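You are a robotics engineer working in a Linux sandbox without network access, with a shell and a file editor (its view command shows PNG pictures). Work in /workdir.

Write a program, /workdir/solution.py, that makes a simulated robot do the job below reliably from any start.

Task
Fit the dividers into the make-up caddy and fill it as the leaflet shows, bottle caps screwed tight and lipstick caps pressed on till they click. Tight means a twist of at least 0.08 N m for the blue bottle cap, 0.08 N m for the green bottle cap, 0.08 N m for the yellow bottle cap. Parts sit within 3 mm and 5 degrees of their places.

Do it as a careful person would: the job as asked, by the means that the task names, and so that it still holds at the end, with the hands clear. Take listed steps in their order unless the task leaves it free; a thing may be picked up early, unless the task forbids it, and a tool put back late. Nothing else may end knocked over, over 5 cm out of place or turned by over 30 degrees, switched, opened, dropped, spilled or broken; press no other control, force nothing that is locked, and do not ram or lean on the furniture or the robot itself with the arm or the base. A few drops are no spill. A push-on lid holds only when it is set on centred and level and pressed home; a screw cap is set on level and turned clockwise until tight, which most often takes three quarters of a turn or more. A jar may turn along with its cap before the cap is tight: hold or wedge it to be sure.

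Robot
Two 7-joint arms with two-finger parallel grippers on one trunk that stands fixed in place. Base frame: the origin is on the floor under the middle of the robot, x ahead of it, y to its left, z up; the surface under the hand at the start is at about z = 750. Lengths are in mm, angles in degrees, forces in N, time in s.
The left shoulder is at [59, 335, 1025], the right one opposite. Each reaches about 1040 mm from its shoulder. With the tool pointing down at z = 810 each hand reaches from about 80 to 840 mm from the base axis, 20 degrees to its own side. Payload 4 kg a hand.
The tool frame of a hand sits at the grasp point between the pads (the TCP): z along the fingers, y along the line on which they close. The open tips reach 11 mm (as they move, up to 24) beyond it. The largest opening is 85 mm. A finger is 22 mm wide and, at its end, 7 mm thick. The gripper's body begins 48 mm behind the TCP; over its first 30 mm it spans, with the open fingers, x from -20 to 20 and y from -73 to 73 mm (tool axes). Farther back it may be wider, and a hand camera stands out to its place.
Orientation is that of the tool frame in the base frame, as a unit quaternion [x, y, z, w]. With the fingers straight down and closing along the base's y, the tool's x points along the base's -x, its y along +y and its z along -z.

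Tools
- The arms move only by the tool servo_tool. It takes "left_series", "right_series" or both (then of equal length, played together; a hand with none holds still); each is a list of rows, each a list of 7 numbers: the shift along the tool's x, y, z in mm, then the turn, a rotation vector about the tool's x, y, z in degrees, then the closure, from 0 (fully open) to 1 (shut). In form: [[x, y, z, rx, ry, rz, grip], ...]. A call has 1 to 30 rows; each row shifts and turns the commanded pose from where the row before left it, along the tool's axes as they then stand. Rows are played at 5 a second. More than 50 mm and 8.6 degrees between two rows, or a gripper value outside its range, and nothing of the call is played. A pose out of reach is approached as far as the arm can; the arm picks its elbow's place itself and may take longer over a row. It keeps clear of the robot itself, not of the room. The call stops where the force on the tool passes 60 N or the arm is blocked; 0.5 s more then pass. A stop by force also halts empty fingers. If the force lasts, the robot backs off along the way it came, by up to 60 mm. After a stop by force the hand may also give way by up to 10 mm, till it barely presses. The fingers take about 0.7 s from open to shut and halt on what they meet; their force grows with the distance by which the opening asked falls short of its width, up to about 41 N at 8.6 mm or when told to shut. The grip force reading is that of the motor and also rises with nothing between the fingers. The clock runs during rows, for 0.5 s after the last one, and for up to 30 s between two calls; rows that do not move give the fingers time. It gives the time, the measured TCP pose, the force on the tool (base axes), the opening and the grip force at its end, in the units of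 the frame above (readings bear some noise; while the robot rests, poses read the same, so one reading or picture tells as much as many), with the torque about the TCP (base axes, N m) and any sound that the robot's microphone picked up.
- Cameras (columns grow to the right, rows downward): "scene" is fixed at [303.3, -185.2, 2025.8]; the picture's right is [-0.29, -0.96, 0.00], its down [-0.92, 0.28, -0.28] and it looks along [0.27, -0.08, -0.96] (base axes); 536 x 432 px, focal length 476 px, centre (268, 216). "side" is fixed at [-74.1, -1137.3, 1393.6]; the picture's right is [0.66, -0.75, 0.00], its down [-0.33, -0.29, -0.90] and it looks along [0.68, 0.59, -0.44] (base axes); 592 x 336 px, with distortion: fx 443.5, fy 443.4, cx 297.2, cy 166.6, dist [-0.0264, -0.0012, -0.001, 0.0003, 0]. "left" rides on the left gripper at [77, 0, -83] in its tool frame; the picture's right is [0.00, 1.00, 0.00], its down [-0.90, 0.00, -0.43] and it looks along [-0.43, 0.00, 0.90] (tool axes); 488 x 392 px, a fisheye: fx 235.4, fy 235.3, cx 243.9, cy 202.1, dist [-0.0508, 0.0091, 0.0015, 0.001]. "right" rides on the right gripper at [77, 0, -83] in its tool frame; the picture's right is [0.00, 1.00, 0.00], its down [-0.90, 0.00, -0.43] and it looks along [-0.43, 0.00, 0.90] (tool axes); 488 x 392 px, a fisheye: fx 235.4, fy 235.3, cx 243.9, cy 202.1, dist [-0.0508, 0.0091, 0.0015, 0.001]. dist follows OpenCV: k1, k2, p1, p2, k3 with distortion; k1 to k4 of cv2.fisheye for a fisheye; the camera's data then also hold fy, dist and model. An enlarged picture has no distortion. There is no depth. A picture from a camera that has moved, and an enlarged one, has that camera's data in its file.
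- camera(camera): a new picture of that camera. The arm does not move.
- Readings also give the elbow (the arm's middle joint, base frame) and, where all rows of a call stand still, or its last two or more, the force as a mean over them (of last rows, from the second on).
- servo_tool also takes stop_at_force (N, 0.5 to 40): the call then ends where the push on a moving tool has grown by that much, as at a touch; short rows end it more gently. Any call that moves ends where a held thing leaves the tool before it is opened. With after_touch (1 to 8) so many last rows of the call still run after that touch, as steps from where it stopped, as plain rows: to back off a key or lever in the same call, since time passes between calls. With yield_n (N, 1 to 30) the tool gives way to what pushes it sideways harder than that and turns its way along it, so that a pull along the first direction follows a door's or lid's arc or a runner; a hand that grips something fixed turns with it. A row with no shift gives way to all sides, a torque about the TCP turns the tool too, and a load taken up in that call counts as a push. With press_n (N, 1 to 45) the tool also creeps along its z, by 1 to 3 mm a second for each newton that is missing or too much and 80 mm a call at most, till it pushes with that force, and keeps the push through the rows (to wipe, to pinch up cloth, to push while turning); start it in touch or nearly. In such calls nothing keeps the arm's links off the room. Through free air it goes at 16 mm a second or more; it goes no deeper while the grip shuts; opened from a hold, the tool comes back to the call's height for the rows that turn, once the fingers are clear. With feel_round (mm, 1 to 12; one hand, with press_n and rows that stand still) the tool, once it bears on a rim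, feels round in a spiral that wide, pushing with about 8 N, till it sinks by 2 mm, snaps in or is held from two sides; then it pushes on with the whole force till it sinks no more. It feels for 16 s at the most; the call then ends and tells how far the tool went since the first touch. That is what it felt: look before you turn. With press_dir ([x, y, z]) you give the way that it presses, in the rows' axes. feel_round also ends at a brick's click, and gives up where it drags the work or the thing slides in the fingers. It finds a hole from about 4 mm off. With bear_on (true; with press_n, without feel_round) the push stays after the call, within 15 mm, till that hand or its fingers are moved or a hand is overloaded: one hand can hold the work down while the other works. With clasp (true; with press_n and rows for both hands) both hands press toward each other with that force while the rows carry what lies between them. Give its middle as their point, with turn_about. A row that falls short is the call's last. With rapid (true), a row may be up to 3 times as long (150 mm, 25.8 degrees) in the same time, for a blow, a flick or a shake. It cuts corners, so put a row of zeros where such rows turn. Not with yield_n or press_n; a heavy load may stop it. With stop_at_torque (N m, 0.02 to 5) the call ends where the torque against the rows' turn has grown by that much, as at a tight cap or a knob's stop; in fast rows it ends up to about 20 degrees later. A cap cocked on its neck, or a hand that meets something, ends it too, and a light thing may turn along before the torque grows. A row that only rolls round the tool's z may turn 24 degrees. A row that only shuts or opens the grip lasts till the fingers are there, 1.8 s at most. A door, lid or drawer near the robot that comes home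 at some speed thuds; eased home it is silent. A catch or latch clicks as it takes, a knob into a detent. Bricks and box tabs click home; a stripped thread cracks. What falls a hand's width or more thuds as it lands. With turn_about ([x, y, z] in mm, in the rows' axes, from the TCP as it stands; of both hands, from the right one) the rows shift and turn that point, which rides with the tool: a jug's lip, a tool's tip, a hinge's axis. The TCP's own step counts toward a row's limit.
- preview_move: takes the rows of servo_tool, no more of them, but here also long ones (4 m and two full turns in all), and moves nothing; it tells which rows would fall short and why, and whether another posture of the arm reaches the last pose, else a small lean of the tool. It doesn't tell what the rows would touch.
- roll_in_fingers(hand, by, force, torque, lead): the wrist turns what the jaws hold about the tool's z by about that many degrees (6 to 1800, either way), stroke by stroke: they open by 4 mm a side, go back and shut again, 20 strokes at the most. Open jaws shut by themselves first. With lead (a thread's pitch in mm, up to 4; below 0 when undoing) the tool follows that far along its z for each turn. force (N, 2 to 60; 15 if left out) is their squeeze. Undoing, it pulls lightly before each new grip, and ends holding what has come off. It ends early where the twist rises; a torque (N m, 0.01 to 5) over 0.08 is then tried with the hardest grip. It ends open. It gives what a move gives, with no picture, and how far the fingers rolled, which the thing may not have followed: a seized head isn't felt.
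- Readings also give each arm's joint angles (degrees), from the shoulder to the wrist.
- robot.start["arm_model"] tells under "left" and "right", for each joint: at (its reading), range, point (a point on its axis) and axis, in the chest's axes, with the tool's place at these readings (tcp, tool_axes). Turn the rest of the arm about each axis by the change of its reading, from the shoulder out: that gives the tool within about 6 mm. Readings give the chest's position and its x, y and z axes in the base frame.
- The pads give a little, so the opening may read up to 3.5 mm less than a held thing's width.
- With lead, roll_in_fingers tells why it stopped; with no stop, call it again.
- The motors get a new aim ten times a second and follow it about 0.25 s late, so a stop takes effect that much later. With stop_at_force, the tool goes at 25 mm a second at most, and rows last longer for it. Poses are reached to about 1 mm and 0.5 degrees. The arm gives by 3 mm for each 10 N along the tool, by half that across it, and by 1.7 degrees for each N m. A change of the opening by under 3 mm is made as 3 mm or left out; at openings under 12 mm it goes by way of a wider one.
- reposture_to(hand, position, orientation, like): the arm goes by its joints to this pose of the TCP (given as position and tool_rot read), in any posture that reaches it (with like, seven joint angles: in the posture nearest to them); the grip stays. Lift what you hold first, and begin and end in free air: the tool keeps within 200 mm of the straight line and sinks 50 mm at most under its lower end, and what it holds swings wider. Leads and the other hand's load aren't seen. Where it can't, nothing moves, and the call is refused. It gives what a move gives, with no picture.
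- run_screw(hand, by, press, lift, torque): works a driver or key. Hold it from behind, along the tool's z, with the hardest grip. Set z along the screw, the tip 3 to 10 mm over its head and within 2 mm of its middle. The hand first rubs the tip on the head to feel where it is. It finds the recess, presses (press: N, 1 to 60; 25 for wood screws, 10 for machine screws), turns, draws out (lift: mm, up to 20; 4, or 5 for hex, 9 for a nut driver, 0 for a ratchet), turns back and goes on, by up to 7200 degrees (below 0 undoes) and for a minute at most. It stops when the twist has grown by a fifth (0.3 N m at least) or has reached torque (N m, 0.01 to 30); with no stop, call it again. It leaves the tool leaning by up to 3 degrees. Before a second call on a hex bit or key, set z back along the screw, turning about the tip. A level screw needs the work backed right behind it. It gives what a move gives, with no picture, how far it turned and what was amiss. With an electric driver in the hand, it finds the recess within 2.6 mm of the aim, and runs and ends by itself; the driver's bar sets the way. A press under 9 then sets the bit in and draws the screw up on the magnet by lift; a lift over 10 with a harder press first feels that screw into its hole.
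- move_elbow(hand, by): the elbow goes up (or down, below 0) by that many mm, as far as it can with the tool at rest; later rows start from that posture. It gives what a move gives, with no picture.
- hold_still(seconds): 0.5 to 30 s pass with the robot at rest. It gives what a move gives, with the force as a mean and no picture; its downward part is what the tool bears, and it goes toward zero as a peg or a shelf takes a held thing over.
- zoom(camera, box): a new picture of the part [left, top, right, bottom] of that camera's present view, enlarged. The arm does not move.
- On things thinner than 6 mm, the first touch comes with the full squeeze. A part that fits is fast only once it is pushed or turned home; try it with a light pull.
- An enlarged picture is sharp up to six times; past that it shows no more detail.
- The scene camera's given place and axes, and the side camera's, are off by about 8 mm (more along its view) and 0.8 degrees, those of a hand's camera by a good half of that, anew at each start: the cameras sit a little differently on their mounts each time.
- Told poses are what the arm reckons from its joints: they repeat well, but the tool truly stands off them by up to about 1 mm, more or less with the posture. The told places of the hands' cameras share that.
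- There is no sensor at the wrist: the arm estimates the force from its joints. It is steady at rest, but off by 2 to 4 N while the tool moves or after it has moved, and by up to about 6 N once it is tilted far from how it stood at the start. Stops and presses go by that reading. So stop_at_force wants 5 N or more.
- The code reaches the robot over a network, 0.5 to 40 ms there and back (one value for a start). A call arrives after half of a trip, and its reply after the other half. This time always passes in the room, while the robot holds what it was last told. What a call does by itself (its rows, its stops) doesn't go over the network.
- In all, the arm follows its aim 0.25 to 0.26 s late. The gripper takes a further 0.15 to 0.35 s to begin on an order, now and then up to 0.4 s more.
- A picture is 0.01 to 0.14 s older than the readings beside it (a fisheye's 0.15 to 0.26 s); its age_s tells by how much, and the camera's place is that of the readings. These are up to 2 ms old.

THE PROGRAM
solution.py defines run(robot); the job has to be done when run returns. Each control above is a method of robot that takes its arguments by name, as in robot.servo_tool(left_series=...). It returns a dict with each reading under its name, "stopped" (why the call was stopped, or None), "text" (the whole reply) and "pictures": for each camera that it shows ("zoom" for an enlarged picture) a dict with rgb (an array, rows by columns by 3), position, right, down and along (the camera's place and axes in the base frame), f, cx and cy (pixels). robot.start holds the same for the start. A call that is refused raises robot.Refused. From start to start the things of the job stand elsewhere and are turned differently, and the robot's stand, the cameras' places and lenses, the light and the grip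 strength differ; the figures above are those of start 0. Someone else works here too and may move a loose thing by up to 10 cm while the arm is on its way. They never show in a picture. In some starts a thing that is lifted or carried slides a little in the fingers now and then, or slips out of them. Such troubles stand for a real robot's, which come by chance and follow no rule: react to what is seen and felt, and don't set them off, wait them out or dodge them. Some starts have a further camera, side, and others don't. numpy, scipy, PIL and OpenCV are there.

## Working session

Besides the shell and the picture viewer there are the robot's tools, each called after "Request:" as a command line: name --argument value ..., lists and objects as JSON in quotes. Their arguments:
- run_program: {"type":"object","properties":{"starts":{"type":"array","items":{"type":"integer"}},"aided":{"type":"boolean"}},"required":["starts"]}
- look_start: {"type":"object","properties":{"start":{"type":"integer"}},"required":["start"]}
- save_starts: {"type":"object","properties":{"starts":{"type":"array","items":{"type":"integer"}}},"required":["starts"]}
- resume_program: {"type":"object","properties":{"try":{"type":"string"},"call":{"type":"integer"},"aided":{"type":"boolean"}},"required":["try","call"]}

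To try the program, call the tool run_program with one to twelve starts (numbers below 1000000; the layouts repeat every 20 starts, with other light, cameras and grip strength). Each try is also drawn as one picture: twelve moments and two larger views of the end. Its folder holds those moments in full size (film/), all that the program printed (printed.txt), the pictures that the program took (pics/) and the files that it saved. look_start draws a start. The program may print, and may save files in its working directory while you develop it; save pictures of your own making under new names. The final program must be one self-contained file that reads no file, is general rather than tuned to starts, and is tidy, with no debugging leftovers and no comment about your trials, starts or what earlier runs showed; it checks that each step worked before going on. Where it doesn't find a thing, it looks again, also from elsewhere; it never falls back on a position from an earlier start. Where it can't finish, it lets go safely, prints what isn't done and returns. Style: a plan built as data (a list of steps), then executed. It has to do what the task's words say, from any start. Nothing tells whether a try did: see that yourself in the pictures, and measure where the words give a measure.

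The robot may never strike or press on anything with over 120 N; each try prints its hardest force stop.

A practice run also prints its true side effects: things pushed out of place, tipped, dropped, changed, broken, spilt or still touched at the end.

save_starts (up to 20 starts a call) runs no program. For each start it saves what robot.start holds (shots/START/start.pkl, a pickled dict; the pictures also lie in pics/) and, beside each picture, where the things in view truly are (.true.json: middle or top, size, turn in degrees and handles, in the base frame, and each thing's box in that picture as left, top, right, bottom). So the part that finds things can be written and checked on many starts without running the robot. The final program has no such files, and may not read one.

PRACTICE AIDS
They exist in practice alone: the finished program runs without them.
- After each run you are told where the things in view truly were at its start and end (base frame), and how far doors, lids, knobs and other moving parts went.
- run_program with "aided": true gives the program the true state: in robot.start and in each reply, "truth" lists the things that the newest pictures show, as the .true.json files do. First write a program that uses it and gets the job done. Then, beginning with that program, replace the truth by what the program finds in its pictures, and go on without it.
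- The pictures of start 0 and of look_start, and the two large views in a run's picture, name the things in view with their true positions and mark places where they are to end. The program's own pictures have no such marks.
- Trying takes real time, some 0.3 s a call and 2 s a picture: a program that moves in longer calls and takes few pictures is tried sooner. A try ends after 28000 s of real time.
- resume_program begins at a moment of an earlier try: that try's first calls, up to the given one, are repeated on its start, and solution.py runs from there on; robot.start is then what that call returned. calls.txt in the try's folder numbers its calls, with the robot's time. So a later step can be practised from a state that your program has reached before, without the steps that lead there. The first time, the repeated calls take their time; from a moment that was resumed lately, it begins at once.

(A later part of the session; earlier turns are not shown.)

```bash
cd /workdir; cat src/b_vision.py
```

```text
# ------------------------------------------------------------------ pictures

# hue and saturation, with the desk taken as white
COLOURS = {"pink": (-9, 0.28), "wood": (30, 0.5), "red": (-2, 0.76), "gold": (39, 0.72),
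           "purple": (299, 0.55), "green": (137, 0.35), "yellow": (49, 0.6), "cream": (35, 0.04),
           "mat": (158, 0.22), "blue": (212, 0.51), "orange": (18, 0.74)}
CAMERA_MOUNT = shift(77, 0, -83) @ turn(y=-25.5) @ turn(z=90)


def chroma(hue, saturation):
    """Colour as a point in a plane, where the warm-cool axis of the light counts for less."""
    angle = np.radians(hue - 35)
    return np.stack([0.6 * saturation * np.cos(angle), saturation * np.sin(angle)], -1)


@functools.cache
def colour_table(colour, lenient):
    """From 0 to 1: how surely a pixel has that colour, by its shares of red and of green.
    The lenient table goes on falling away from the colour, so it also ranks tinted pixels."""
    red, green = (np.mgrid[:200, :200] + 0.5) / 200
    hsv = cv2.cvtColor(np.float32(np.dstack([red, green, (1 - red - green).clip(0)])), cv2.COLOR_RGB2HSV)
    seen = chroma(hsv[..., 0], hsv[..., 1])
    away = {name: np.linalg.norm(seen - chroma(*typical), axis=-1) for name, typical in COLOURS.items()}
    own = away.pop(colour)
    lead = np.min(list(away.values()), 0).clip(max=0.22) - own
    return np.float32(np.clip(0.5 + lead / 0.06, 0, 1) - lenient * own / 0.12)


def likeness(rgb, colour, lenient=False):
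    red, green, blue = np.moveaxis(rgb, -1, 0)
    total = red + green + blue + 1e-4
    table, lit = colour_table(colour, lenient), np.clip(total / 0.12 - 1.5, 0, 1)
    return lit * table[np.int32(199.9 * red / total), np.int32(199.9 * green / total)] + (1 - lit) * table[66, 66]


def camera_pose(picture):
    axes = np.array([picture["right"], picture["down"], picture["along"]]).T
    return pose_of(Rotation.from_matrix(axes).as_matrix(), picture["position"])


def pixels_of(lens, points):
    """Where points, given in a camera's frame, appear in its picture."""
    if lens.get("model") != "fisheye":
        flat = points[..., :2] / np.maximum(points[..., 2:], 1e-3)
    else:
        angle = np.arctan2(np.linalg.norm(points[..., :2], axis=-1), points[..., 2]).clip(max=1.5)
        bent = angle * (1 + sum(k * angle ** (2 * i + 2) for i, k in enumerate(lens["dist"])))
        flat = unit(points[..., :2]) * bent[..., None]
    return flat * [lens["f"], lens.get("fy", lens["f"])] + [lens["cx"], lens["cy"]]


class View:
    """A white-balanced picture, its camera's pose and the pieces of the robot that may be in it."""

    def __init__(self, picture, pose, white, hands=()):
        self.lens, self.pose, self.hands = picture, pose, list(hands)
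        self.rgb = cv2.GaussianBlur(picture["rgb"].astype(np.float32) / np.float32(white), (0, 0), 0.6)
        self.eye, self.wide, self.maps = pose[:3, 3], picture.get("model") == "fisheye", {}

    def pixels(self, points):
        return pixels_of(self.lens, carry(inverse(self.pose), points))

    def sample(self, image, points):
        """Values of an image of this view at a two-dimensional array of points in the room."""
        at = (self.pixels(points) - 0.5).clip(-9, 9999).astype(np.float32)
        return cv2.remap(image, at[..., 0], at[..., 1], cv2.INTER_LINEAR, borderMode=cv2.BORDER_REPLICATE)

    def colour_map(self, colour):
        if colour not in self.maps:
            self.maps[colour] = likeness(self.rgb, colour)
        return self.maps[colour]

    def shows(self, points, bodies=()):
        """Which points lie in the picture, with neither the robot nor these bodies in front."""
        at = self.pixels(points)
        seen = np.all((at > 4) & (at < np.array(self.rgb.shape[1::-1]) - 4), 1)
        if self.wide:
            seen &= np.linalg.norm(at - [self.lens["cx"], self.lens["cy"]], axis=1) < self.lens["f"]
        for solids, pose in self.hands + list(bodies):
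            seen[seen] = ~blocked(solids, pose, self.eye, points[seen])
        return seen

    def grain(self, points):
        """The size of a pixel at these points."""
        return np.linalg.norm(points - self.eye, axis=-1) / self.lens["f"]

    def edges(self, points, normals, reach, colour, labelled):
        """How far out along each normal a piece of that colour ends; NaN where no edge is seen.
        Where the piece is labelled, a strong edge between any colours will do."""
        step = 0.5 * self.grain(points).mean()
        margin = 4 if self.wide else 6
        count = max(int(reach / step), 4) + margin
        offsets = np.arange(-count, count + 1) * step
        lines = points[:, None] + offsets[:, None] * normals[:, None]
        beside = np.cross(normals, unit(points - self.eye))[:, None] * step * 2
        spread = (0,) if self.wide else (-1.5, 0, 1.5)
        rgb = np.mean([self.sample(self.rgb, lines + k * beside) for k in spread], 0)
        slope = gaussian_filter1d(rgb, 1.5, axis=1, order=1)[:, margin:-margin]
        smooth = gaussian_filter1d(rgb, 1.5, axis=1)
        if colour == "black":
            strength = slope.mean(2)
        elif colour == "cream":
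            strength = -slope.mean(2) * (likeness(smooth, colour)[:, :-2 * margin] > 0.3)
        else:
            like = likeness(smooth, colour, lenient=not self.wide)
            ends = like[:, :-2 * margin] - like[:, 2 * margin:] > 0.4
            strength = np.linalg.norm(slope, axis=2) * np.maximum(ends, 0.25 * labelled[:, None])
        offsets = offsets[margin:-margin]
        best = np.argmax(strength * (1 - 0.5 * (offsets / offsets[-1]) ** 2), 1)
        inner = best.clip(1, len(offsets) - 2)
        before, peak, after = (strength[np.arange(len(best)), inner + k] for k in (-1, 0, 1))
        fine = np.clip(0.5 * (before - after) / np.minimum(before - 2 * peak + after, -1e-9), -1, 1)
        return np.where((peak > 0.007) & (inner == best), offsets[inner] + fine * step, np.nan)


# ------------------------------------------------------------------ fitting outlines

# A thing, its expected pose, and how far (x, y, z in mm, then degrees) it may be off in a frame.
Guess = namedtuple("Guess", "thing pose frame spread")
Match = namedtuple("Match", "pose score")
SLIDING = (5, 5, 0.01, 0.01, 0.01, 8)
LOOSE = (6, 6, 4, 10, 10, 10)
SEATED = (1.5, 1.5, 0.01, 0.01, 0.01, 0.2)
HOLLOW = 0.15  # a cap's open end is darker in the middle by more than this share, its top by less


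def resting(thing, pose=None, spread=SLIDING):
    pose = thing.pose if pose is None else pose
    return Guess(thing, pose, shift(*carry(pose, thing.middle)), spread)


def visible_outline(view, solid, pose, bodies):
    """The part of a piece's silhouette that stands out in a view, in the base frame."""
    points, normals = solid.outline(carry(inverse(pose), view.eye))
    points, normals = carry(pose, points), normals @ pose[:3, :3].T
    bodies = [([other for other in solids if other is not solid], place) for solids, place in bodies]
    beside = points + normals * 0.8
    keep = view.shows(points, bodies) & view.shows(beside)
    for solids, place in bodies:
        keep &= ~blocked([other for other in solids if other.colour == solid.colour], place, view.eye, beside, 9)
    return points[keep], normals[keep]


def fit(guess, views, others=(), reaches=(6, 3, 1.5, 1)):
    """Move the guessed thing till its outline lies on the edges in all views.

    Each view's edges may be biased, and each but the first may be slightly out of place.
    The match's score is the share of the outline that an edge confirms."""
    thing, frame = guess.thing, guess.frame
    spread = np.concatenate([guess.spread] + [[0.5 if k else 0.01] * 3 + [0.3] for k in range(len(views))])
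    state, pose = np.zeros(len(spread)), guess.pose
    for reach in (*reaches, reaches[-1]):
        rows, gaps, grains = [np.zeros((0, len(state)))], [[]], [[]]
        for at, view in zip(range(6, len(state), 4), views):
            bodies = [(solids, shift(*state[at:at + 3]) @ place) for solids, place in (thing.body(pose), *others)]
            for solid in thing.solids:
                points, normals = visible_outline(view, solid, bodies[0][1], bodies)
                if len(points) < 3:
                    continue
                grain, labelled = view.grain(points), thing.labelled(carry(inverse(pose), points))
                row = np.zeros((len(points), len(state)))
                row[:, :3] = normals @ frame[:3, :3]
                row[:, 3:6] = np.radians(np.cross(points - carry(frame, state[:3]), normals)) @ frame[:3, :3]
                row[:, at:at + 3], row[:, at + 3] = normals, grain
                rows.append(row)
                grains.append(grain)
                gaps.append(view.edges(points, normals, reach, solid.colour, labelled) - state[at + 3] * grain)
        rows, gaps, grains = np.vstack(rows), np.concatenate(gaps), np.concatenate(grains)
        score = np.sum(abs(gaps) < 0.4 + 0.6 * grains) / max(len(gaps), 15 * len(views))
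        found = np.isfinite(gaps)
        rows, gaps, noise = rows[found], gaps[found], np.maximum(0.7 * grains[found], reach / 4)
        change = np.zeros(len(state))
        for _ in range(5):
            weighted = rows.T / (noise ** 2 + (gaps - rows @ change) ** 2) / 2
            change = np.linalg.solve(weighted @ rows + np.diag(spread ** -2.0), weighted @ gaps - state / spread ** 2)
        state += change
        pose = frame @ shift(*state[:3]) @ turn(*state[3:6]) @ inverse(frame) @ guess.pose
    return Match(pose, score)


def best_of(matches):
    return max(matches, key=lambda match: match.score, default=Match(None, 0))


def fit_glossy(guess, views, others):
    """The neighbours' reflections can lead a fit astray, so a poor one is begun again a little aside."""
    match = fit(guess, views, others)
    aside = [guess._replace(pose=shift(*1.5 * level(angle)) @ match.pose) for angle in range(0, 360, 60)]
    return best_of([match] + [fit(other, views, others, (1, 1, 1)) for other in aside if match.score < 0.85])


def calibrate(picture):
    """From a close-up of the open fingers over the desk: the camera's true pose in the tool
    frame with its score, and the desk's colour."""
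    white = np.median(picture["rgb"][20:200, 150:340].reshape(-1, 3), 0)
    view = View(picture, CAMERA_MOUNT, white)
    coarse, fine = (Thing("fingers", "black", [FingerEdges(f)]) for f in (False, True))
    spread, matches = (4, 4, 8, 0.6, 0.6, 0.6), []
    for depth in (0, -8, 8):
        start = CAMERA_MOUNT @ shift(z=depth) @ inverse(CAMERA_MOUNT)
        rough = fit(Guess(coarse, start, CAMERA_MOUNT, spread), [view], reaches=(11, 7, 4, 2, 1))
        matches.append(fit(Guess(fine, rough.pose, CAMERA_MOUNT, spread), [view], reaches=(0.8, 0.5, 0.3)))
    best = best_of(matches)
    return Match(inverse(best.pose) @ CAMERA_MOUNT, best.score), white


def mark_contrast(thing, pose, views, others):
    """How plainly the ribs, the slots or the hollow end of a thing show where they are in this pose."""
    across = np.linspace(-4.5, 4.5, 25)
    if thing.kind == "caddy":
        lines = [[(x, y - 7, z) for y in across] for x in (-62.5, 62.5) for z in (12, 18, 24, 30)]
    elif thing.kind == "short divider":
        lines = [[(x - 5, 0, z) for x in across] for z in (13.5, 15, 16.5)]
    elif thing.kind == "long divider":
        lines = [[(x + slot, 0, z) for x in across] for slot in (-22, 22) for z in (24, 28, 32)]
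    else:
        lines = [np.outer(across * thing.size[0] / 10, level(angle)) - UP for angle in range(0, 180, 20)]
        others = [*others, thing.body(pose)]
    points, seen = carry(pose, lines), []
    for view in views:
        clear = view.shows(points.reshape(-1, 3), others).reshape(points.shape[:2]).all(1)
        light = np.log(view.sample(view.rgb, points).max(2) + 0.05)
        dip = np.linspace(light[:, 0], light[:, -1], len(across)).T - light
        seen += list((np.median(dip, 1) if "cap" in thing.kind else dip.std(1))[clear])
    return np.mean(seen) if seen else HOLLOW if "cap" in thing.kind else np.nan


def right_way_round(thing, views, others):
    """Of the poses that share a thing's outline, the one in which its marks show; None if unclear."""
    poses = [thing.pose] + [thing.pose @ turn(z=180)] * (thing.kind in ("caddy", "short divider"))
    poses += [pose @ thing.flipped() for pose in poses if thing.kind != "caddy"]
    contrasts = [mark_contrast(thing, pose, views, others) for pose in poses]
    ranked = np.sort([0.01] + contrasts)
    return poses[np.argmax(contrasts)] if ranked[-1] > 1.6 * ranked[-2] else None
```

```bash
cd /workdir; cat src/c_search.py src/d_arm.py
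```

```text
# ------------------------------------------------------------------ searching the desk

class Mat:
    """The rectangle of the mat."""

    def __init__(self, corners):
        (x, y), size, angle = cv2.minAreaRect(np.float32(corners))
        if abs(wrap(angle, 180)) > 45:
            size, angle = size[::-1], angle + 90
        self.pose, self.half = shift(x, y, MAT_Z) @ turn(z=wrap(angle, 180)), np.array(size) / 2

    def overhang(self, points):
        """How far points lie beyond the far or side edges, where the furnishings stand."""
        local = carry(inverse(self.pose), points)
        beyond = np.maximum(local[..., 0] - self.half[0], abs(local[..., 1]) - self.half[1])
        return np.minimum(beyond, local[..., 0] + self.half[0]).clip(0)

    def room(self, points):
        """How far points stay from the trolley on the left, the leaflet behind and the heap on the right."""
        x, y, z = carry(inverse(self.pose), points).T
        trolley = np.maximum(self.half[1] + 62 - y, -60 - x)
        leaflet = np.maximum(0.84 * (self.half[0] + 10 - x) + 0.54 * z, abs(y) - 240)
        return np.min([trolley, leaflet, 0.7 * (self.half[1] + 30 + y + z)], 0)

    def margin(self, point):
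        """How far a point lies inside the edge, below zero off the mat."""
        return np.min(self.half - abs(carry(inverse(self.pose), point)[:2]))

    def support(self, point):
        return MAT_Z if self.margin(point) > 0 else DESK_Z


class Survey:
    """Several wide views laid over each other in level slices above the desk."""

    CELL = 3.0
    GRID = np.stack(np.meshgrid(np.arange(240, 960, CELL), np.arange(-600, 552, CELL), indexing="ij"), -1)
    HEIGHTS = np.array([755.0, 765.0, 775.0, 785.0, 795.0, 808.0, 821.0])

    def __init__(self, views, mat=None):
        self.views, self.slices, self.votes = views, {}, {}
        self.mat = mat or self.find_mat()

    def overlay(self, images, z):
        """The mean of one image a view in the plane at z; near and steep views count most."""
        if z not in self.slices:
            points = np.dstack([self.GRID, np.full(self.GRID.shape[:2], z)])
            self.slices[z] = []
            for view in self.views:
                coarse = points[1::3, 1::3]
                away = np.linalg.norm(coarse - view.eye, axis=2)
                weight = view.shows(coarse.reshape(-1, 3)).reshape(away.shape) * (200 / away) ** 3
                at = (view.pixels(points) - 0.5).clip(-9, 9999).astype(np.float32)
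                self.slices[z].append((at, cv2.resize(weight.astype(np.float32), points.shape[1::-1])))
        total = sum(cv2.remap(image, at, None, cv2.INTER_LINEAR) * weight
                    for image, (at, weight) in zip(images, self.slices[z]))
        return total / (0.01 + sum(weight for _, weight in self.slices[z]))

    def vote(self, colour, z):
        if (colour, z) not in self.votes:
            self.votes[colour, z] = self.overlay([view.colour_map(colour) for view in self.views], z)
        return self.votes[colour, z]

    def find_mat(self):
        mask = cv2.morphologyEx(np.uint8(self.vote("mat", self.HEIGHTS[0]) > 0.45), cv2.MORPH_OPEN, np.ones((5, 5)))
        count, labels, stats, _ = cv2.connectedComponentsWithStats(mask)
        if count < 2 or stats[1:, 4].max() * self.CELL ** 2 < 50000:
            return None
        return Mat(self.GRID[labels == 1 + np.argmax(stats[1:, 4])])

    def windows(self, image, cells, thing, z):
        """For each cell the square of an image round it that can hold the thing, as a row;
        and the points of such a square at the origin."""
        count = int(np.linalg.norm(thing.size) / 2 / self.CELL) + 4
        x, y = np.mgrid[-count:count + 1, -count:count + 1] * self.CELL
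        rows = sliding_window_view(np.pad(np.float32(image), count), x.shape)[cells].reshape(-1, x.size)
        return rows, np.c_[x.ravel(), y.ravel(), np.full(x.size, z)]

    @staticmethod
    def peaks(scores, places, poses, count):
        """The best few distinct poses from a table of scores by place and by orientation."""
        least, found = max(0.05, 0.4 * scores.max(initial=0)), []
        while len(found) < count and scores.max(initial=0) > least:
            i, k = np.unravel_index(np.argmax(scores), scores.shape)
            found.append(shift(*places[i]) @ poses[k])
            alike = [np.linalg.norm(rotation_vector(inverse(poses[k]) @ pose)) < 50 for pose in poses]
            scores[np.ix_(np.linalg.norm(places - places[i], axis=1) < 30, alike)] = 0
        return found

    def blobs(self, thing, attitude, foot, yaws):
        """Likely poses of a thing in one attitude: its colour fills the inside, but not a shell."""
        poses = [thing.rested(turn(z=yaw) @ attitude, foot) for yaw in yaws]
        strongest = np.max([self.vote(thing.solids[-1].colour, z) for z in self.HEIGHTS], 0)
        cells = cv2.dilate(np.float32(strongest), np.ones((7, 7))) > 0.55
        cells &= self.mat.overhang(np.dstack([self.GRID, strongest])) < 130
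        scores, volume = 0, 1e-6
        for z in self.HEIGHTS:
            votes = sum(self.vote(colour, z) for colour in {solid.colour for solid in thing.solids})
            rows, points = self.windows(votes, cells, thing, z)
            local = np.vstack([carry(inverse(pose), points) for pose in poses])
            depth = thing.distance(local)
            inside = np.float32((depth < 0) & ~thing.labelled(local)).reshape(len(poses), -1)
            shell = np.float32((depth > 4) & (depth < 9) & (z > foot)).reshape(len(poses), -1)
            scores, volume = scores + rows @ inside.T - 0.8 * (rows * rows * rows) @ shell.T, volume + inside.sum(1)
        return self.peaks(scores / volume, self.GRID[cells], poses, 6)

    def rims(self, caddy):
        """Likely poses of the caddy: its rim is a rectangle of thin bright lines."""
        lights = [np.log(view.rgb.min(2) + 0.1) for view in self.views]
        ridges = [np.tanh(8 * (light - cv2.GaussianBlur(light, (0, 0), 3))) for light in lights]
        x, y = np.mgrid[-28:29, -28:29] * self.CELL
        points, found = np.c_[x.ravel(), y.ravel(), np.full(x.size, 30)], []
        for foot in (DESK_Z, MAT_Z):
            ridge, scores = self.overlay(ridges, foot + 36), []
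            poses = [shift(z=foot) @ turn(z=yaw) for yaw in range(0, 180, 4)]
            for pose in poses:
                walls = [np.float32(s.distance(points @ pose[:3, :3]) < 0).reshape(x.shape) for s in caddy.solids]
                sides = [cv2.filter2D(ridge, -1, wall / wall.sum()).ravel() for wall in walls]
                scores.append(np.mean(sides, 0) + np.min(sides, 0))
            found += self.peaks(np.transpose(scores), self.GRID.reshape(-1, 2), poses, 2)
        return found

    def candidates(self, thing, known, thorough):
        """Poses in which a thing may stand or lie; if thorough, also leaning and on top of others."""
        if thing.kind == "caddy":
            return self.rims(thing)
        if "rack" in thing.kind:
            return self.blobs(thing, np.eye(4), MAT_Z, range(0, 180, 6))
        if "divider" in thing.kind:
            poses = [shift(*rack.centre[:2], MAT_Z + 6) @ turn(z=heading(rack.pose[:, 0])) @ shift(x) @ turn(z=90)
                     for rack in known if rack.kind == "rack" for x in GROOVES]
            leaning = [turn(x=angle) for angle in (0, 20, 45, 70)] + [turn(y=a) @ turn(x=90) for a in (15, 35, 60, 90)]
        else:
            poses = self.blobs(thing, np.eye(4), MAT_Z - 2, range(0, 90, 15) if thing.kind.endswith("bottle") else [0])
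            leaning = [turn(x=25), turn(x=50), turn(x=70), turn(x=115)]
        lying = range(0, 180 if "cap" in thing.kind or "divider" in thing.kind else 360, 15)
        poses += self.blobs(thing, turn(x=90), DESK_Z + 3, lying)
        if thorough:
            poses += [pose for foot in (772, 793) for attitude in (np.eye(4), turn(x=90))
                      for pose in self.blobs(thing, attitude, foot, lying)]
            poses += [pose for lean in leaning for pose in self.blobs(thing, lean, MAT_Z, range(0, 360, 15))]
        return poses

    def match(self, thing, pose, known):
        """The fit from that pose. It counts for nothing inside another thing, and for less
        among the furnishings and where it has been refuted."""
        centre = carry(pose, thing.middle)
        views = sorted((v for v in self.views if v.shows(centre[None])[0]), key=lambda v: v.grain(centre))[:5]
        if len(views) < 2:
            return Match(pose, 0)
        near = [other for other in known if other.base is not thing and np.linalg.norm(other.centre - centre) < 120]
        contents = [other.body(pose @ other.place) for other in known if other.base is thing]
        tilt = 0.01 if contents else 1 if thing.size[0] > 130 else 12
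        pose, score = fit(resting(thing, pose, (8, 8, 4, tilt, tilt, 15)), views,
                          [other.body() for other in near] + contents, (8, 6, 4, 2))
        centre = carry(pose, thing.middle)
        inside = any(other.gap(centre) < thing.size.min() / 4 for other in near if other.colour == thing.colour)
        refuted = any(np.linalg.norm(carry(other, thing.middle) - centre) < 8
                      and abs(other[:3, 2] @ pose[:3, 2]) > 0.95 for other in thing.refuted)
        return Match(pose, 0 if inside else score - 0.15 * refuted - self.mat.overhang(centre) / 400)

    def find(self, thing, known, likely=(), thorough=False):
        """The best match for a thing among the known ones; a good one at a likely pose will do."""
        best = best_of(self.match(thing, pose, known) for pose in likely)
        if best.score > 0.75:
            return best
        return best_of([best] + [self.match(thing, pose, known) for pose in self.candidates(thing, known, thorough)])


# ------------------------------------------------------------------ the arms

class Fault(Exception):
    """Something went wrong that another try may mend, if need be after looking for a thing."""

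    def __init__(self, message, missing=None):
        super().__init__(message)
        self.missing = missing


DOWN = turn(y=180)  # fingers down, camera on the robot's side
CLEAR_Z = 850.0  # whatever stays above this height passes over all the things
SAG = 10.0  # a load is carried that much higher, in case it slides down in the fingers
PARKED = np.array([370.0, 340.0, 930.0])  # where the left hand waits; the right one opposite


def tool_pose(position, yaw, lean=0.0):
    """Fingers down and turned by yaw, then leant so that they point towards the camera's side."""
    return shift(*position) @ turn(z=yaw) @ DOWN @ turn(y=lean)


def yaw_and_lean(pose):
    """Split a tool's orientation into a turn about the vertical and a level rotation vector."""
    lean = swing_between(-UP, pose[:3, 2])
    return heading(-(turn(*-lean) @ pose)[:3, 0]), lean


class Arm:
    """One arm with its gripper and camera."""

    UPPER, FORE, WRIST = 420.8, 314.4, 309.0
    SPAN = 85.2
    BERTH = 12.0  # to be given to the furnishings
    EXTREMES = [(107, y, z) for y in (-23, 23) for z in (-75, -190)] + [(0, -73, -60), (0, 73, -60)]

    def __init__(self, robot, name):
        self.robot, self.name = robot, name
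        self.side = 1 if name == "left" else -1
        start = robot.start
        chest = pose_of(np.transpose(start["chest axes"]), start["chest position"])
        self.shoulder = carry(chest, start["arm_model"][name]["point"][1])
        self.lens = start["pictures"][name]
        self.mount, self.white = CAMERA_MOUNT, (1, 1, 1)
        self.closure, self.clicked = 0.0, False
        self.held, self.hold, self.width = None, None, 0  # the load, its pose in the tool frame, its width
        self.aim = None  # the load's goal in the frame of its base
        self.mat, self.missed = None, []  # missed: poses at which the arm did not arrive
        self.note(start)

    def note(self, reply):
        """Take over the readings of a reply."""
        self.reply, self.settled = reply, False
        rotation = Rotation.from_quat(reply[self.name + "_tool_rot"]).as_matrix()
        self.pose = pose_of(rotation, reply[self.name + "_position"])
        self.opening = max(reply[self.name + "_grip_width"], 0)
        self.force, self.torque = np.linalg.norm(reply[self.name + "_ft_force"]), reply[self.name + "_moment"][2]
        self.clicked |= bool(re.search(r"heard:.*(snap|click)", reply.get("text", "")))
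        if self.held:
            self.held.pose = self.pose @ self.hold

    def wait(self):
        self.note(self.robot.hold_still(seconds=0.5))

    def keep_hold(self):
        """Make sure that the load is still between the fingers."""
        if self.held and self.opening < self.width - 3:
            thing, self.held = self.held, None
            raise Fault(f"the {thing} has slipped from the fingers", thing)

    # what the arm can reach

    def twist(self, pose):
        """Roughly the last joint's angle: zero with the camera facing away from the shoulder."""
        return wrap(yaw_and_lean(pose)[0] - heading(pose[:3, 3] - self.shoulder) - 180)

    def posture(self, pose):
        """Where the wrist is in that pose, and the elbow if it is held high."""
        wrist = pose[:3, 3] - self.WRIST * pose[:3, 2]
        span, along = np.linalg.norm(wrist - self.shoulder), unit(wrist - self.shoulder)
        slope = np.arccos(np.clip((span ** 2 + self.FORE ** 2 - self.UPPER ** 2) / (2 * span * self.FORE), -1, 1))
        return wrist, wrist - self.FORE * (along * np.cos(slope) - unit(UP - along * along[2]) * np.sin(slope))

    def room(self, pose):
        """How far the hand and the forearm stay from the furnishings, even with the elbow swung out."""
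        if self.mat is None:
            return np.inf
        wrist, elbow = self.posture(pose)
        links = np.vstack([np.linspace(wrist, elbow + (0, 60 * self.side, 0), 6), carry(pose, (0, 0, -80))])
        return min(self.mat.room(links).min() - 50, self.mat.room(carry(pose, self.EXTREMES)).min())

    def strain(self, pose):
        """How awkward a pose is for this arm; infinite out of reach."""
        wrist, elbow = self.posture(pose)
        span, twist = np.linalg.norm(wrist - self.shoulder), abs(self.twist(pose))
        bend = angle_between(wrist - elbow, pose[:3, 2])
        apart = np.linalg.norm(wrist[:2] - PARKED[:2] * (1, -self.side))
        if not 310 < span < 722 or wrist[0] < 200 or bend > 104 or twist > 162 or apart < 250:
            return np.inf
        missed = any(np.linalg.norm(pose[:2, 3] - other[:2, 3]) < 60 and np.sum(pose[:3, :3] * other[:3, :3]) > 2.9
                     for other in self.missed)
        return (max(span - 690, 0) / 30 + max(twist - 110, 0) / 50 + max(20 - bend, 0) / 10
                + (max(self.BERTH - self.room(pose), 0) / 2.5) ** 2 + 20 * missed)

    def swerved(self, pose, room):
        """That pose, drawn towards the middle of the desk till it has that much room."""
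        for _ in range(30):
            if self.room(pose) >= room:
                break
            pose = shift(*5 * unit((450, 0, 950) - pose[:3, 3])) @ pose
        return pose

    def raised(self, pose, opening, load=None):
        """That pose, lifted till the hand and its load (a thing and its hold) clear everything."""
        lowest = min(carry(pose, solid.points)[:, 2].min() for solid in hand_solids(round(opening)))
        if load:
            lowest = min(lowest, load[0].lowest(pose @ load[1]) - SAG)
        return shift(z=max(CLEAR_Z - lowest, 0)) @ pose

    # moving

    def play(self, poses, **options):
        """Pass through these poses, one a row. Returns why the robot stopped early, or None."""
        return self.steps([inverse(a) @ b for a, b in zip([self.pose] + poses, poses)], **options)

    def steps(self, steps, **options):
        """Make these steps in the tool's own frame."""
        rows = [[*step[:3, 3].tolist(), *rotation_vector(step).tolist(), self.closure] for step in steps]
        for k in range(0, len(rows), 30):
            self.note(self.robot.servo_tool(**{self.name + "_series": rows[k:k + 30]}, **options))
            self.keep_hold()
            if self.reply["stopped"]:
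                return self.reply["stopped"]
        return None

    def way(self, start, goal, pace):
        """Poses along a straight way, with the yaw changing the way round that the wrist allows."""
        (yaw, lean), (goal_yaw, goal_lean) = yaw_and_lean(start), yaw_and_lean(goal)
        twist = self.twist(start)
        if abs(twist) > 150:
            twist += 360 * round((-self.side * self.reply[self.name + "_joint angles"][6] - twist) / 360)
        swing = wrap(goal_yaw - yaw)
        if abs(swing) > 15:
            sweep = heading(goal[:3, 3] - self.shoulder) - heading(start[:3, 3] - self.shoulder)
            swing = self.twist(goal) - twist + sweep
        step = goal[:3, 3] - start[:3, 3]
        count = max(np.linalg.norm(step) / pace, (abs(swing) + np.linalg.norm(goal_lean - lean)) / 8.2, 1)
        return [shift(*start[:3, 3] + share * step) @ turn(*lean + share * (goal_lean - lean))
                @ turn(z=yaw + share * swing) @ DOWN for share in np.linspace(0, 1, int(np.ceil(count)) + 1)[1:]]

    def follow(self, poses, within=2.5):
        """Move through free air and make sure of arriving."""
        goal = poses[-1]
        for _ in range(3):
            stopped = self.play(poses + [goal])
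            error = inverse(goal) @ self.pose
            off = max(np.linalg.norm(error[:3, 3]), 2 * np.linalg.norm(rotation_vector(error)))
            stopped = stopped or (off > within and self.force > 15 and "it has met something")
            if stopped or off < within or off > 25:
                break
            poses = self.way(self.pose, goal, 10)
        if stopped or off > 6:
            self.missed.append(goal)
            raise Fault(f"the {self.name} arm did not arrive ({stopped or 'out of reach'})")

    def move(self, goal, pace=25, within=2.5):
        self.follow(self.way(self.pose, goal, pace), within)

    def rise(self):
        """Go straight up till the hand and its load clear everything."""
        self.move(self.raised(self.pose, self.opening, self.held and (self.held, self.hold)), 12)

    def travel(self, goal):
        """Go up, across above all things, and down to the goal."""
        load = self.held and (self.held, self.hold)
        pace = 30 if load else 40
        start, end = (self.raised(pose, self.opening, load) for pose in (self.pose, goal))
        room = min(self.room(start), self.room(end), self.BERTH) - 3
        across = [self.raised(self.swerved(pose, room), self.opening, load) for pose in self.way(start, end, pace)]
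        poses = [pose for a, b in zip([start] + across, across) for pose in self.way(a, b, 48)]
        if start[2, 3] > self.pose[2, 3] + 1:
            poses = self.way(self.pose, start, 20) + [start] + poses
        if end[2, 3] > goal[2, 3] + 1:
            poses += [end] + self.way(end, goal, 20)
        self.follow(poses)

    def feel(self, goal, pace, force):
        """Move straight towards the goal till something pushes back. Returns whether it did."""
        return bool(self.play(self.way(self.pose, goal, pace), stop_at_force=force))

    def press(self, force, **options):
        self.steps([np.eye(4)] * 5, press_n=force, **options)

    def roll(self, angle, pace, **options):
        """Turn about the tool's z, clockwise for a hand that points down."""
        count = max(int(np.ceil(abs(angle) / pace)), 1)
        return self.steps([turn(z=angle / count)] * count, **options)

    def grip(self, opening):
        closure = float(np.clip(1 - opening / self.SPAN, 0, 1))
        if closure != self.closure:
            self.closure = closure
            self.play([self.pose])

    def let_go(self, opening):
        self.held = None
        self.grip(opening)

    # looking

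    def picture(self, box=None):
        if not self.settled:
            self.wait()
        self.settled = True
        if box is None:
            picture = self.robot.camera(camera=self.name)["pictures"][self.name]
        else:
            picture = self.robot.zoom(camera=self.name, box=[int(edge) for edge in box])["pictures"]["zoom"]
        self.pose[:3, :3] = (camera_pose(picture) @ inverse(CAMERA_MOUNT))[:3, :3]
        return picture

    def look(self, points=None, at_load=False):
        """A wide view, or a close-up that holds these points."""
        box = None
        if points is not None:
            at = pixels_of(self.lens, carry(inverse(self.pose @ self.mount), points))
            half = np.clip(np.ptp(at, axis=0).max() / 2 + 14, 42, 190)
            middle = np.clip((at.min(0) + at.max(0)) / 2, half, np.array(self.lens["rgb"].shape[1::-1]) - half)
            box = np.r_[middle - half, middle + half]
        picture = self.picture(box)
        hands = [(hand_solids(round(self.opening))[:-1], self.pose.copy())]
        if self.held and not at_load:
            hands.append(self.held.body(self.pose @ self.hold))
        return View(picture, self.pose @ self.mount, self.white, hands)
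```

```bash
cd /workdir; cat src/e_grasp.py; sed -n 1,330p src/f_job.py
```

```text
# ------------------------------------------------------------------ choosing how to take and put

PAD_INSET = 8.0  # from the fingertips back to the gripped spot
FINGER_GAP = 6.0  # between each pad and the thing on the way in and out
PALM = -45.0  # no part of the load may lie farther back in the hand

# A spot of the thing that comes between the pads, its width there, the ways the pads may face, how far
# the hand is swung from above round the thing's x axis, how far off the pads' middle the spot is, and the gap.
Grip = namedtuple("Grip", "spot width yaws swing aside gap", defaults=[0, 0, FINGER_GAP])
ANY_WAY, SQUARE_ON = range(0, 360, 15), range(0, 360, 90)
WORKING_GRIPS = {
    "caddy": [Grip((0, y, 24), 5, (0, 180)) for y in (-39.5, 39.5)]
    + [Grip((x, 14, 24), 5, (90, 270)) for x in (-66.5, 66.5)],
    "long divider": [Grip((0, 0, 27), 4, (0, 180))],
    "short divider": [Grip((13, 0, 27), 4, (0, 180))],
    "bottle": [Grip((0, 0, 50), 33, SQUARE_ON)],
    "bottle cap": [Grip((0, 0, 15), 26, ANY_WAY)],
    "closed bottle": [Grip((0, 0, 77), 26, ANY_WAY)],
    "lipstick": [Grip((0, 0, 53), 17, ANY_WAY)],
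    "lipstick cap": [Grip((0, 0, 25), 23, ANY_WAY)],
    "closed lipstick": [Grip((0, 0, 67), 23, ANY_WAY)]}
PASSING_GRIPS = {  # edge to edge at one end, which leaves room for the other hand
    kind: [Grip((x, 6 * side, 18), 36, (0, 180), -90 * side) for x in ends for side in (1, -1)]
    for kind, ends in (("long divider", (-48, 48)), ("short divider", (-25,)))}
MOVING_GRIPS = {
    **{kind: [Grip((x, 6 * side, 18), 36, (0, 180), -90 * side) for x in spots for side in (1, -1)]
       + [Grip((x, 0, z), 4, (0, 180), swing) for x in spots for z, swing in ((27, 0), (9, 180))]
       for kind, spots in (("long divider", (-52, -36, 0, 36, 52)), ("short divider", (-25, 10, 25)))},
    **dict.fromkeys(("bottle", "closed bottle"), [Grip((0, 0, z), 33, SQUARE_ON) for z in (42, 25)]),
    **dict.fromkeys(("lipstick", "closed lipstick"), [Grip((0, 0, 29), 23, ANY_WAY)]),
    "bottle cap": [Grip((0, 0, z), 26, ANY_WAY) for z in (12, 16)],
    "lipstick cap": [Grip((0, 0, z), 23, ANY_WAY) for z in (20, 25)]}
CRAMPED_GRIPS = {  # for a thing that lies against another: near either end, or end to end
    **MOVING_GRIPS,
    **{kind: [Grip((0, 0, z), width, WORKING_GRIPS[kind][0].yaws, 0, x, 3) for z, width in spots for x in (-5, 5)]
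       + [Grip((0, 0, length / 2), length, (0, 180), swing, x, 3) for swing in (90, -90) for x in (-5, 5)]
       for kind, length, spots in (("bottle", 73, ((12, 33), (50, 33))), ("lipstick", 71, ((10, 23), (51, 17))),
                                   ("bottle cap", 20, ((7, 26), (13, 26))), ("lipstick cap", 35, ((9, 23), (26, 23))))}}

# The arm, the tool's pose in the thing's frame, the pads' distance when shut and when open, the thing's new pose.
Transfer = namedtuple("Transfer", "arm grasp width opening goal")


def clearance(tool, opening, obstacles, mat):
    """The least distance of the hand in that pose from the desk and from the obstacles' points."""
    solids = hand_solids(round(opening))
    near = carry(inverse(tool), obstacles)
    near = near[(near[:, 2] < 32) & (abs(near[:, 1]) < 85) & (abs(near[:, 0] - 25) < 90)]
    corners = carry(tool, np.vstack([solid.points for solid in solids]))
    lowest = corners[np.argmin(corners[:, 2])]
    floor = lowest[2] - (MAT_Z if mat.margin(lowest) > -15 else DESK_Z)
    return min([floor + 2] + [solid.distance(near[abs(near[:, 2] - solid.middle[2]) < solid.half[2] + 10])
                              .min(initial=99) for solid in solids])


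def slant(tools):
    """The cost of not pointing straight down, and of pads that are not level with each other."""
    angle = np.degrees(np.arccos(np.clip(-tools[..., 2, 2], -1, 1)))
    return np.where(angle < 72, angle / 10 + (angle / 35) ** 2 + 10 * abs(tools[..., 2, 1]), np.inf)


def choose_transfer(arms, thing, grips, leans, goals, obstacles, mat, liking, limit):
    """The easiest way to take a thing and to put it at one of the goals; None if all cost over the limit.

    Leans are turns of the hand about its closing line, away from straight along the thing."""
    options = []
    for arm, grip, lean in itertools.product(arms, grips, leans):
        for yaw in grip.yaws:
            grasp = shift(*grip.spot) @ turn(x=grip.swing) @ tool_pose((0, 0, 0), yaw, lean)
            grasp = grasp @ shift(grip.aside, 0, PAD_INSET - fingertip(grip.width))
            take = thing.pose @ grasp
            if slant(take) < np.inf and carry(inverse(grasp), thing.corners)[:, 2].min() > PALM:
                cost = arm.strain(take) + slant(take) + np.linalg.norm(thing.centre - arm.shoulder) / 100
                options.append((cost, Transfer(arm, grasp, grip.width, grip.width + 2 * grip.gap, None)))

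    def trouble(arm, tool, grasp, opening):
        """How hard it is to get the open hand to this pose, and the load away from it."""
        strain = arm.strain(arm.raised(tool, opening, (thing, inverse(grasp))))
        gap = clearance(tool, opening, obstacles, mat) if strain < np.inf else 0
        return np.inf if gap < 0.5 else strain + max(7 - gap, 0)

    best, known = (limit, None), {}
    for cost, option in sorted(options, key=lambda option: option[0]):
        if cost >= best[0]:
            break
        arm, grasp, _, opening, _ = option
        cost += trouble(arm, thing.pose @ grasp, grasp, opening)
        puts = np.array(goals) @ grasp
        costs = cost + slant(puts) / 2
        for k in np.argsort(costs):
            if costs[k] >= best[0]:
                break
            key = arm.name, (puts[k].round(1) + 0.0).tobytes()
            if key not in known:
                known[key] = arm.strain(puts[k]) + liking(arm, puts[k])
                if known[key] < np.inf:
                    known[key] += trouble(arm, puts[k], grasp, opening)
            if costs[k] + known[key] < best[0]:
                best = costs[k] + known[key], option._replace(goal=goals[k])
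    return best[1]


# ------------------------------------------------------------------ the plan

FLOOR = 8.0  # the caddy's floor above its foot
BOTTLES = {"blue": -44, "green": 0, "yellow": 44}  # places along the caddy
LIPSTICKS = {"red": -44, "orange": 0, "purple": 44}
THINGS = {"caddy": ("caddy", "cream"), "rack": ("rack", "wood"), "long divider": ("long divider", "pink"),
          "first short divider": ("short divider", "pink"), "second short divider": ("short divider", "pink"),
          **{f"{c} {kind}": (kind, c) for c in BOTTLES for kind in ("bottle", "bottle cap")},
          **{f"{c} {kind}": (kind, c) for c in LIPSTICKS for kind in ("lipstick", "lipstick cap")}}

# What is done, with which part, to which other thing, and the part's place in that thing's frame.
Step = namedtuple("Step", "action part base place")
PLAN = [
    Step("calibrate_cameras", "the cameras", None, None),
    Step("take_stock", "the desk", None, None),
    Step("set_out", "caddy", None, None),
    Step("slot_in", "long divider", "caddy", shift(0, -5, FLOOR)),
    Step("slot_in", "first short divider", "caddy", shift(-22, 0, FLOOR) @ turn(z=90)),
    Step("slot_in", "second short divider", "caddy", shift(22, 0, FLOOR) @ turn(z=90)),
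    *[Step("stand_in", f"{c} bottle", "caddy", shift(x, 17, FLOOR)) for c, x in BOTTLES.items()],
    *[Step("screw_on", f"{c} bottle cap", f"{c} bottle", shift(z=66)) for c in BOTTLES],
    *[Step("stand_in", f"{c} lipstick", "caddy", shift(x, -22, FLOOR)) for c, x in LIPSTICKS.items()],
    *[Step("press_on", f"{c} lipstick cap", f"{c} lipstick", shift(z=42)) for c in LIPSTICKS],
    Step("look_over", "all parts", "caddy", None)]
TRIES = 10  # for each step

WORK_X = 365.0  # the free strip of desk in front of the mat, where both arms reach straight down
LEANS = (0, 8, -8, 16, -16)
TIGHT = 0.08  # the twist that a bottle cap has to bear
SURPLUS = 0.4  # how much more than that it has to bear in sum over its last strokes, for the reading is noisy


def alike(thing, pose):
    """The poses in which a thing is as good as in this one."""
    turns = {"caddy": (0, 180), "long divider": (0, 180), "short divider": (0,),
             "bottle": SQUARE_ON, "closed bottle": SQUARE_ON}.get(thing.kind, ANY_WAY)
    return [pose @ turn(z=yaw) for yaw in turns]


def nearest_alike(thing, pose):
    """Of those poses, the one that is nearest to how the thing stands."""
    if "lipstick" in thing.kind:
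        return pose @ turn(z=heading((inverse(pose) @ thing.pose)[:, 0]))
    return min(alike(thing, pose), key=lambda other: np.linalg.norm(rotation_vector(inverse(other) @ thing.pose)))


def upright(thing, height):
    return shift(*thing.centre[:2], height) @ turn(z=heading(thing.pose[:, 0]))


def misfit(thing, pose):
    """How far a thing is from a pose, as a share of the 3 mm and 5 degrees that are allowed."""
    pose = nearest_alike(thing, pose)
    return max(np.linalg.norm(carry(pose, thing.middle) - thing.centre) / 3,
               np.linalg.norm(rotation_vector(inverse(pose) @ thing.pose)) / 5)


# ------------------------------------------------------------------ knowing where things are

class Lookout:
    """What is known of the things on the desk, and the ways of finding out."""

    def __init__(self, robot):
        self.arms = [Arm(robot, "left"), Arm(robot, "right")]
        self.things = {name: Thing(*what) for name, what in THINGS.items()}
        self.caddy = self.things["caddy"]
        self.mat, self.out, self.searches = None, set(self.arms), 0

    def use(self, arm):
        """Make room for this arm by parking the other."""
        for other in self.out - {arm}:
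            other.travel(tool_pose(PARKED * (1, other.side, 1), 130 * other.side))
        self.out = {arm} - {None}
        return arm

    def park(self):
        self.use(None)

    def holder(self, thing):
        return next((arm for arm in self.arms if arm.held is thing), None)

    def others(self, thing=None):
        return [t for t in self.things.values() if t.pose is not None and t is not thing and not self.holder(t)]

    def bodies_near(self, thing):
        return [t.body() for t in self.others(thing) if np.linalg.norm(t.centre - thing.centre) < 130]

    def set_pose(self, thing, pose):
        """Record a thing's pose; what stands in or on it goes along."""
        thing.pose = pose
        if thing.base:
            thing.place = inverse(thing.base.pose) @ pose
        for other in self.things.values():
            if other.base is thing:
                self.set_pose(other, pose @ other.place)

    def calibrate_cameras(self, *_):
        for arm in self.arms:
            self.use(arm).grip(Arm.SPAN)
            for x, y in ((350, 100), (330, 160), (370, 60)):
                arm.travel(tool_pose((x, y * arm.side, 830), 90 * arm.side, 33))
                match, arm.white = calibrate(arm.picture((124, 192, 364, 382)))
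                arm.mount = match.pose
                if match.score > 0.8:
                    break
            else:
                raise Fault(f"the {arm.name} camera cannot be calibrated")

    def wide_view(self, arm, tool):
        self.use(arm).travel(tool)
        if not arm.held:
            arm.grip(Arm.SPAN)
        return arm.look()

    def survey(self, views):
        """Wide views of the whole mat, from in front and from above, and later on of the free desk;
        from elsewhere each time."""
        aside = 40 * np.sin(2 * self.searches)
        self.searches += 1
        views = views + [self.wide_view(arm, tool_pose((480, y * arm.side - 20 + aside, 960), 30 * arm.side, -20))
                         for arm in self.arms[::-1] for y in (230, 60)]
        mat = self.mat or Survey(views).mat
        if mat is None:
            raise Fault("the mat is not to be seen")
        views += [self.wide_view(arm, tool_pose((*carry(mat.pose, (-30, y * arm.side + aside, 0))[:2], 960), 180, 15))
                  for arm in self.arms for y in (80, 260)]
        if self.mat:
            views += [self.wide_view(arm, tool_pose((WORK_X + aside, y * arm.side, 940), 90 * arm.side, 10))
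                      for arm in self.arms[::-1] for y in (260, 90)]
        return Survey(views, self.mat)

    def find(self, thing, survey, least, thorough):
        """Look for a thing in a survey; one that is not seen there keeps its pose."""
        shapes = [thing] + [Thing("full rack", "wood")] * (thing.kind == "rack")
        likely = [] if thing.pose is None else [shift(z=min(MAT_Z + 2 - thing.lowest(thing.pose), 0)) @ thing.pose]
        match = best_of(survey.find(shape, self.others(thing), likely, thorough) for shape in shapes)
        if match.score < (0.6 if thing is self.caddy and likely else least):
            return False
        earlier, thing.pose, thing.checked = thing.pose, match.pose, False
        if thing is self.caddy and earlier is not None and earlier[:3, 0] @ thing.pose[:3, 0] < 0:
            thing.pose = thing.pose @ turn(z=180)
        self.settle(thing)
        thing.steady &= thing is self.caddy or not thorough
        return True

    def find_all(self, views=(), wanted=None):
        survey = self.survey(list(views))
        self.mat = self.arms[0].mat = self.arms[1].mat = survey.mat
        for thing in self.things.values():
            if not (thing.base or self.holder(thing) or self.find(thing, survey, 0.25, thing is wanted)):
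                thing.pose = thing.pose if thing is self.caddy else None

    def look_round(self, thing, least):
        """Look for a thing and its neighbours round where it is thought to be. Returns the views and the outcome."""
        spot = np.r_[thing.centre[:2], MAT_Z]
        self.searches += 1
        views = [self.wide_view(*self.vantage(spot, spot + 70 * level(angle) + 200 * UP))
                 for angle in 50 * self.searches + np.array([0, 120, 240])]
        survey = Survey(views, self.mat)
        for other in self.others(thing):
            if not other.base and other.size[0] < 130 and np.linalg.norm(other.centre - spot) < 120:
                self.find(other, survey, 0.6, False)
        return views, self.find(thing, survey, least, True)

    def find_again(self, thing, everywhere):
        """Look for a thing round where it was last, and then, if need be, everywhere."""
        views, found = ([], False) if thing.pose is None else self.look_round(thing, 0.7)
        if everywhere or not found:
            self.find_all(views, thing)
            if thing.pose is not None:
                self.look_round(thing, 0.6)

    def settle(self, thing):
        """Take a thing that stands in the rack, well on the mat or well off it to be exactly upright."""
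        foot, rack = thing.pose[:3, 3], self.things["rack"]
        in_rack = "divider" in thing.kind and rack.pose is not None and rack.gap(foot) < 0
        height = MAT_Z + 6 if in_rack else self.mat.support(foot)
        level_ground = thing.size[0] > 50 or abs(self.mat.margin(foot)) > 0.7 * thing.size[0]
        thing.steady = thing.tilt < 13 and level_ground and abs(foot[2] - height) < 5
        self.set_pose(thing, upright(thing, height) if thing.steady else thing.pose)

    def measure(self, thing, views, spread=SLIDING, reaches=(6, 3, 1.5, 1)):
        """Fit a resting thing afresh, unless others hide it; less of it has to show in the caddy."""
        others, points = self.bodies_near(thing), carry(thing.pose, thing.skin[::10])
        if all(view.shows(points, others).mean() < 0.25 for view in views):
            return 0
        match = fit(resting(thing, spread=spread), views, others, reaches)
        if match.score < (0.35 if thing.base else 0.55):
            thing.refuted.append(thing.pose)
            raise Fault(f"the {thing} is not where it was", thing)
        self.set_pose(thing, match.pose)
        return match.score

    def vantage(self, point, eye):
        """The arm and pose that best bring a camera to eye, looking at the point."""
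        options = []
        for arm, yaw, lean in itertools.product(self.arms, range(0, 360, 20), range(-15, 50, 15)):
            tool = tool_pose((0, 0, 0), yaw, lean)
            tool = shift(*eye - carry(tool, CAMERA_MOUNT[:3, 3])) @ tool
            tool = arm.raised(tool, arm.opening, arm.held and (arm.held, arm.hold))
            for back in (0, 80, 160):
                nearer = shift(*back * unit((arm.shoulder - eye) * (1, 1, 0))) @ tool
                aside = angle_between(carry(inverse(nearer @ CAMERA_MOUNT), point), np.array([0, -0.25, 1]))
                change = np.linalg.norm(rotation_vector(inverse(arm.pose) @ tool))
                cost = arm.strain(nearer) + (aside / 18) ** 2 + change / 60 + 2 * (arm not in self.out) + back / 10
                options.append((cost, arm, nearer))
        cost, arm, tool = min(options, key=lambda option: option[0])
        if cost == np.inf:
            raise Fault("no camera can be brought there")
        return arm, tool

    def close_up(self, thing, offset, *also):
        """A close-up of a thing, and maybe of others with it, from that offset."""
        arm, tool = self.vantage(thing.centre, thing.centre + offset)
        self.use(arm).travel(tool)
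        return arm.look(np.vstack([carry(t.pose, t.corners) for t in (thing, *also)]))

    def examine(self, thing):
        """Measure a thing that may lie or lean from three sides, and see which way round it is.
        If it looks just the same resting level on the mat or the desk, that is how it rests."""
        if not thing.steady:
            views = [self.close_up(thing, 70 * level(heading(thing.centre) + angle) + 160 * UP)
                     for angle in (70, 180, 290)]
            thing.pose = best_of(fit(resting(thing, pose, LOOSE), views, self.bodies_near(thing))
                                 for pose in (thing.pose, thing.pose @ thing.flipped())).pose
            score = self.measure(thing, views, LOOSE)
            flat = shift(*thing.centre[:2]) @ thing.rested(thing.levelled(), self.mat.support(thing.centre))
            match = fit(resting(thing, flat), views, self.bodies_near(thing))
            ground = min(self.mat.support(corner) for corner in carry(thing.pose, thing.corners))
            lifted = shift(z=max(ground - thing.lowest(thing.pose), 0)) @ thing.pose
            thing.pose = match.pose if match.score > score - 0.08 else lifted
        thing.checked = self.orient(thing) if "cap" in thing.kind or "divider" in thing.kind else True

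    def orient(self, thing):
        """Find out which way round a caddy, a divider or a cap is, by facing its marks. Returns whether they show."""
        facing = thing.pose[:3, 1 if "divider" in thing.kind else 2]
        facing = facing * (1, 1, 0) * np.sign(facing @ ((WORK_X, 0, 2000) - thing.centre))
        views = []
        for ahead, aside in ((140, 15), (120, -45), (-140, 45)):
            views.append(self.close_up(thing, ahead * facing + aside * thing.pose[:3, 0] + 165 * UP))
            self.measure(thing, views[::-1])
            pose = right_way_round(thing, views, self.bodies_near(thing))
            if pose is not None:
                self.set_pose(thing, pose)
                return True
        return False

    def inspect(self, *parts):
        """Measure the caddy and a part or a row of parts in it, from above on two sides."""
        middle = (np.mean([part.centre for part in parts], 0) - self.caddy.centre) * (1, 1, 0)
        side = self.caddy.pose[:3, 1 if parts[0].kind == "long divider" else 0]
        views = [self.close_up(self.caddy, middle + aside * side + 185 * UP, *parts) for aside in (-45, 45)]
        self.measure_caddy(views)
        for part in parts:
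            self.measure_part(part, views)

    def measure_caddy(self, views):
        """The caddy may have been pushed round by the work."""
        last = self.caddy.pose
        starts = [last] + [shift(*part.centre) @ turn(z=angle) @ shift(*-part.centre) @ last
                           for part in self.others() if part.kind == "closed bottle" for angle in (-8, -16, -24)]
        best = Match(last, 0)
        for start in starts:
            if best.score < 0.75:
                self.set_pose(self.caddy, start)
                best = best_of([best, fit(resting(self.caddy), views, self.bodies_near(self.caddy))])
        self.set_pose(self.caddy, best.pose if best.score > 0.55 else last)
        if best.score <= 0.55:
            raise Fault("the caddy is not where it was", self.caddy)

    def measure_part(self, part, views):
        """Of a divider only the top edge stands out in the caddy. Other parts may lean in their cells,
        and a bottle may have turned with its cap."""
        self.set_pose(part, upright(part, self.caddy.pose[2, 3] + FLOOR))
        others = self.bodies_near(part)
        if "divider" in part.kind:
            top = Thing(part.kind, part.colour)
            top.solids[0].clear_above = 30
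            match = fit(Guess(top, part.pose, part.pose @ shift(z=36), (1, 2, 3, 0.01, 1.5, 3)), views, others)
        else:
            match = fit_glossy(resting(part), views, others)
        if match.score < 0.8 and part.kind == "closed bottle":
            match = best_of([match, fit_glossy(resting(part, part.pose @ turn(z=-20)), views, others)])
        if match.score < 0.55 and "divider" not in part.kind:
            leaning = best_of(fit(resting(part, part.pose @ shift(z=30) @ turn(*12 * level(angle)) @ shift(z=-28),
                                          (5, 5, 1, 8, 8, 8)), views, others) for angle in SQUARE_ON)
            match = leaning if leaning.score > match.score + 0.15 else match
        if match.score < 0.45:
            part.base = None
            raise Fault(f"the {part} is not in its place", part)
        self.set_pose(part, match.pose)


# ------------------------------------------------------------------ taking and putting

class Handler(Lookout):
    """The ways of moving things."""

    def plan(self, thing, grips, leans, goals, liking=lambda arm, tool: 0, arms=None, limit=45):
        obstacles = np.vstack([carry(other.pose, other.skin) for other in self.others(thing)])
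        return choose_transfer(arms or self.arms, thing, grips.get(thing.kind, []), leans, goals, obstacles, self.mat,
                               lambda arm, tool: liking(arm, tool) + 0.7 * (arm not in self.out), limit)

    def take(self, thing, transfer, lift=25):
        if transfer is None:
            raise Fault(f"there is no way to take the {thing}", thing)
        self.lay_aside()
        arm, opening = self.use(transfer.arm), transfer.opening
        arm.grip(opening)
        tool = thing.pose @ transfer.grasp
        tips = carry(tool, [(x, y, fingertip(opening)) for x in (-11, 11) for y in (-opening / 2, opening / 2)])
        between_pads = UP - tool[:3, 1] * tool[2, 1]
        height = carry(thing.pose, thing.skin)[:, 2].max() + 10 - tips[:, 2].min()
        back = shift(*between_pads / between_pads[2] * np.clip(height, 25, 90))
        arm.travel(back @ tool)
        self.measure(thing, [arm.look(carry(thing.pose, thing.corners))], SEATED if thing.base else SLIDING)
        arm.move(back @ thing.pose @ transfer.grasp)
        self.pinch(thing, transfer)
        arm.move(shift(z=lift) @ arm.pose, 8)
        return arm

    @staticmethod
    def pinch(thing, transfer):
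        """Bring the open fingers round a thing and shut them on it; back out if it is not there."""
        arm, start, tool = transfer.arm, transfer.arm.pose, thing.pose @ transfer.grasp
        arm.feel(tool, 5, 10)
        if np.linalg.norm(arm.pose[:3, 3] - tool[:3, 3]) < 3.5:
            arm.grip(transfer.width - 9)
```

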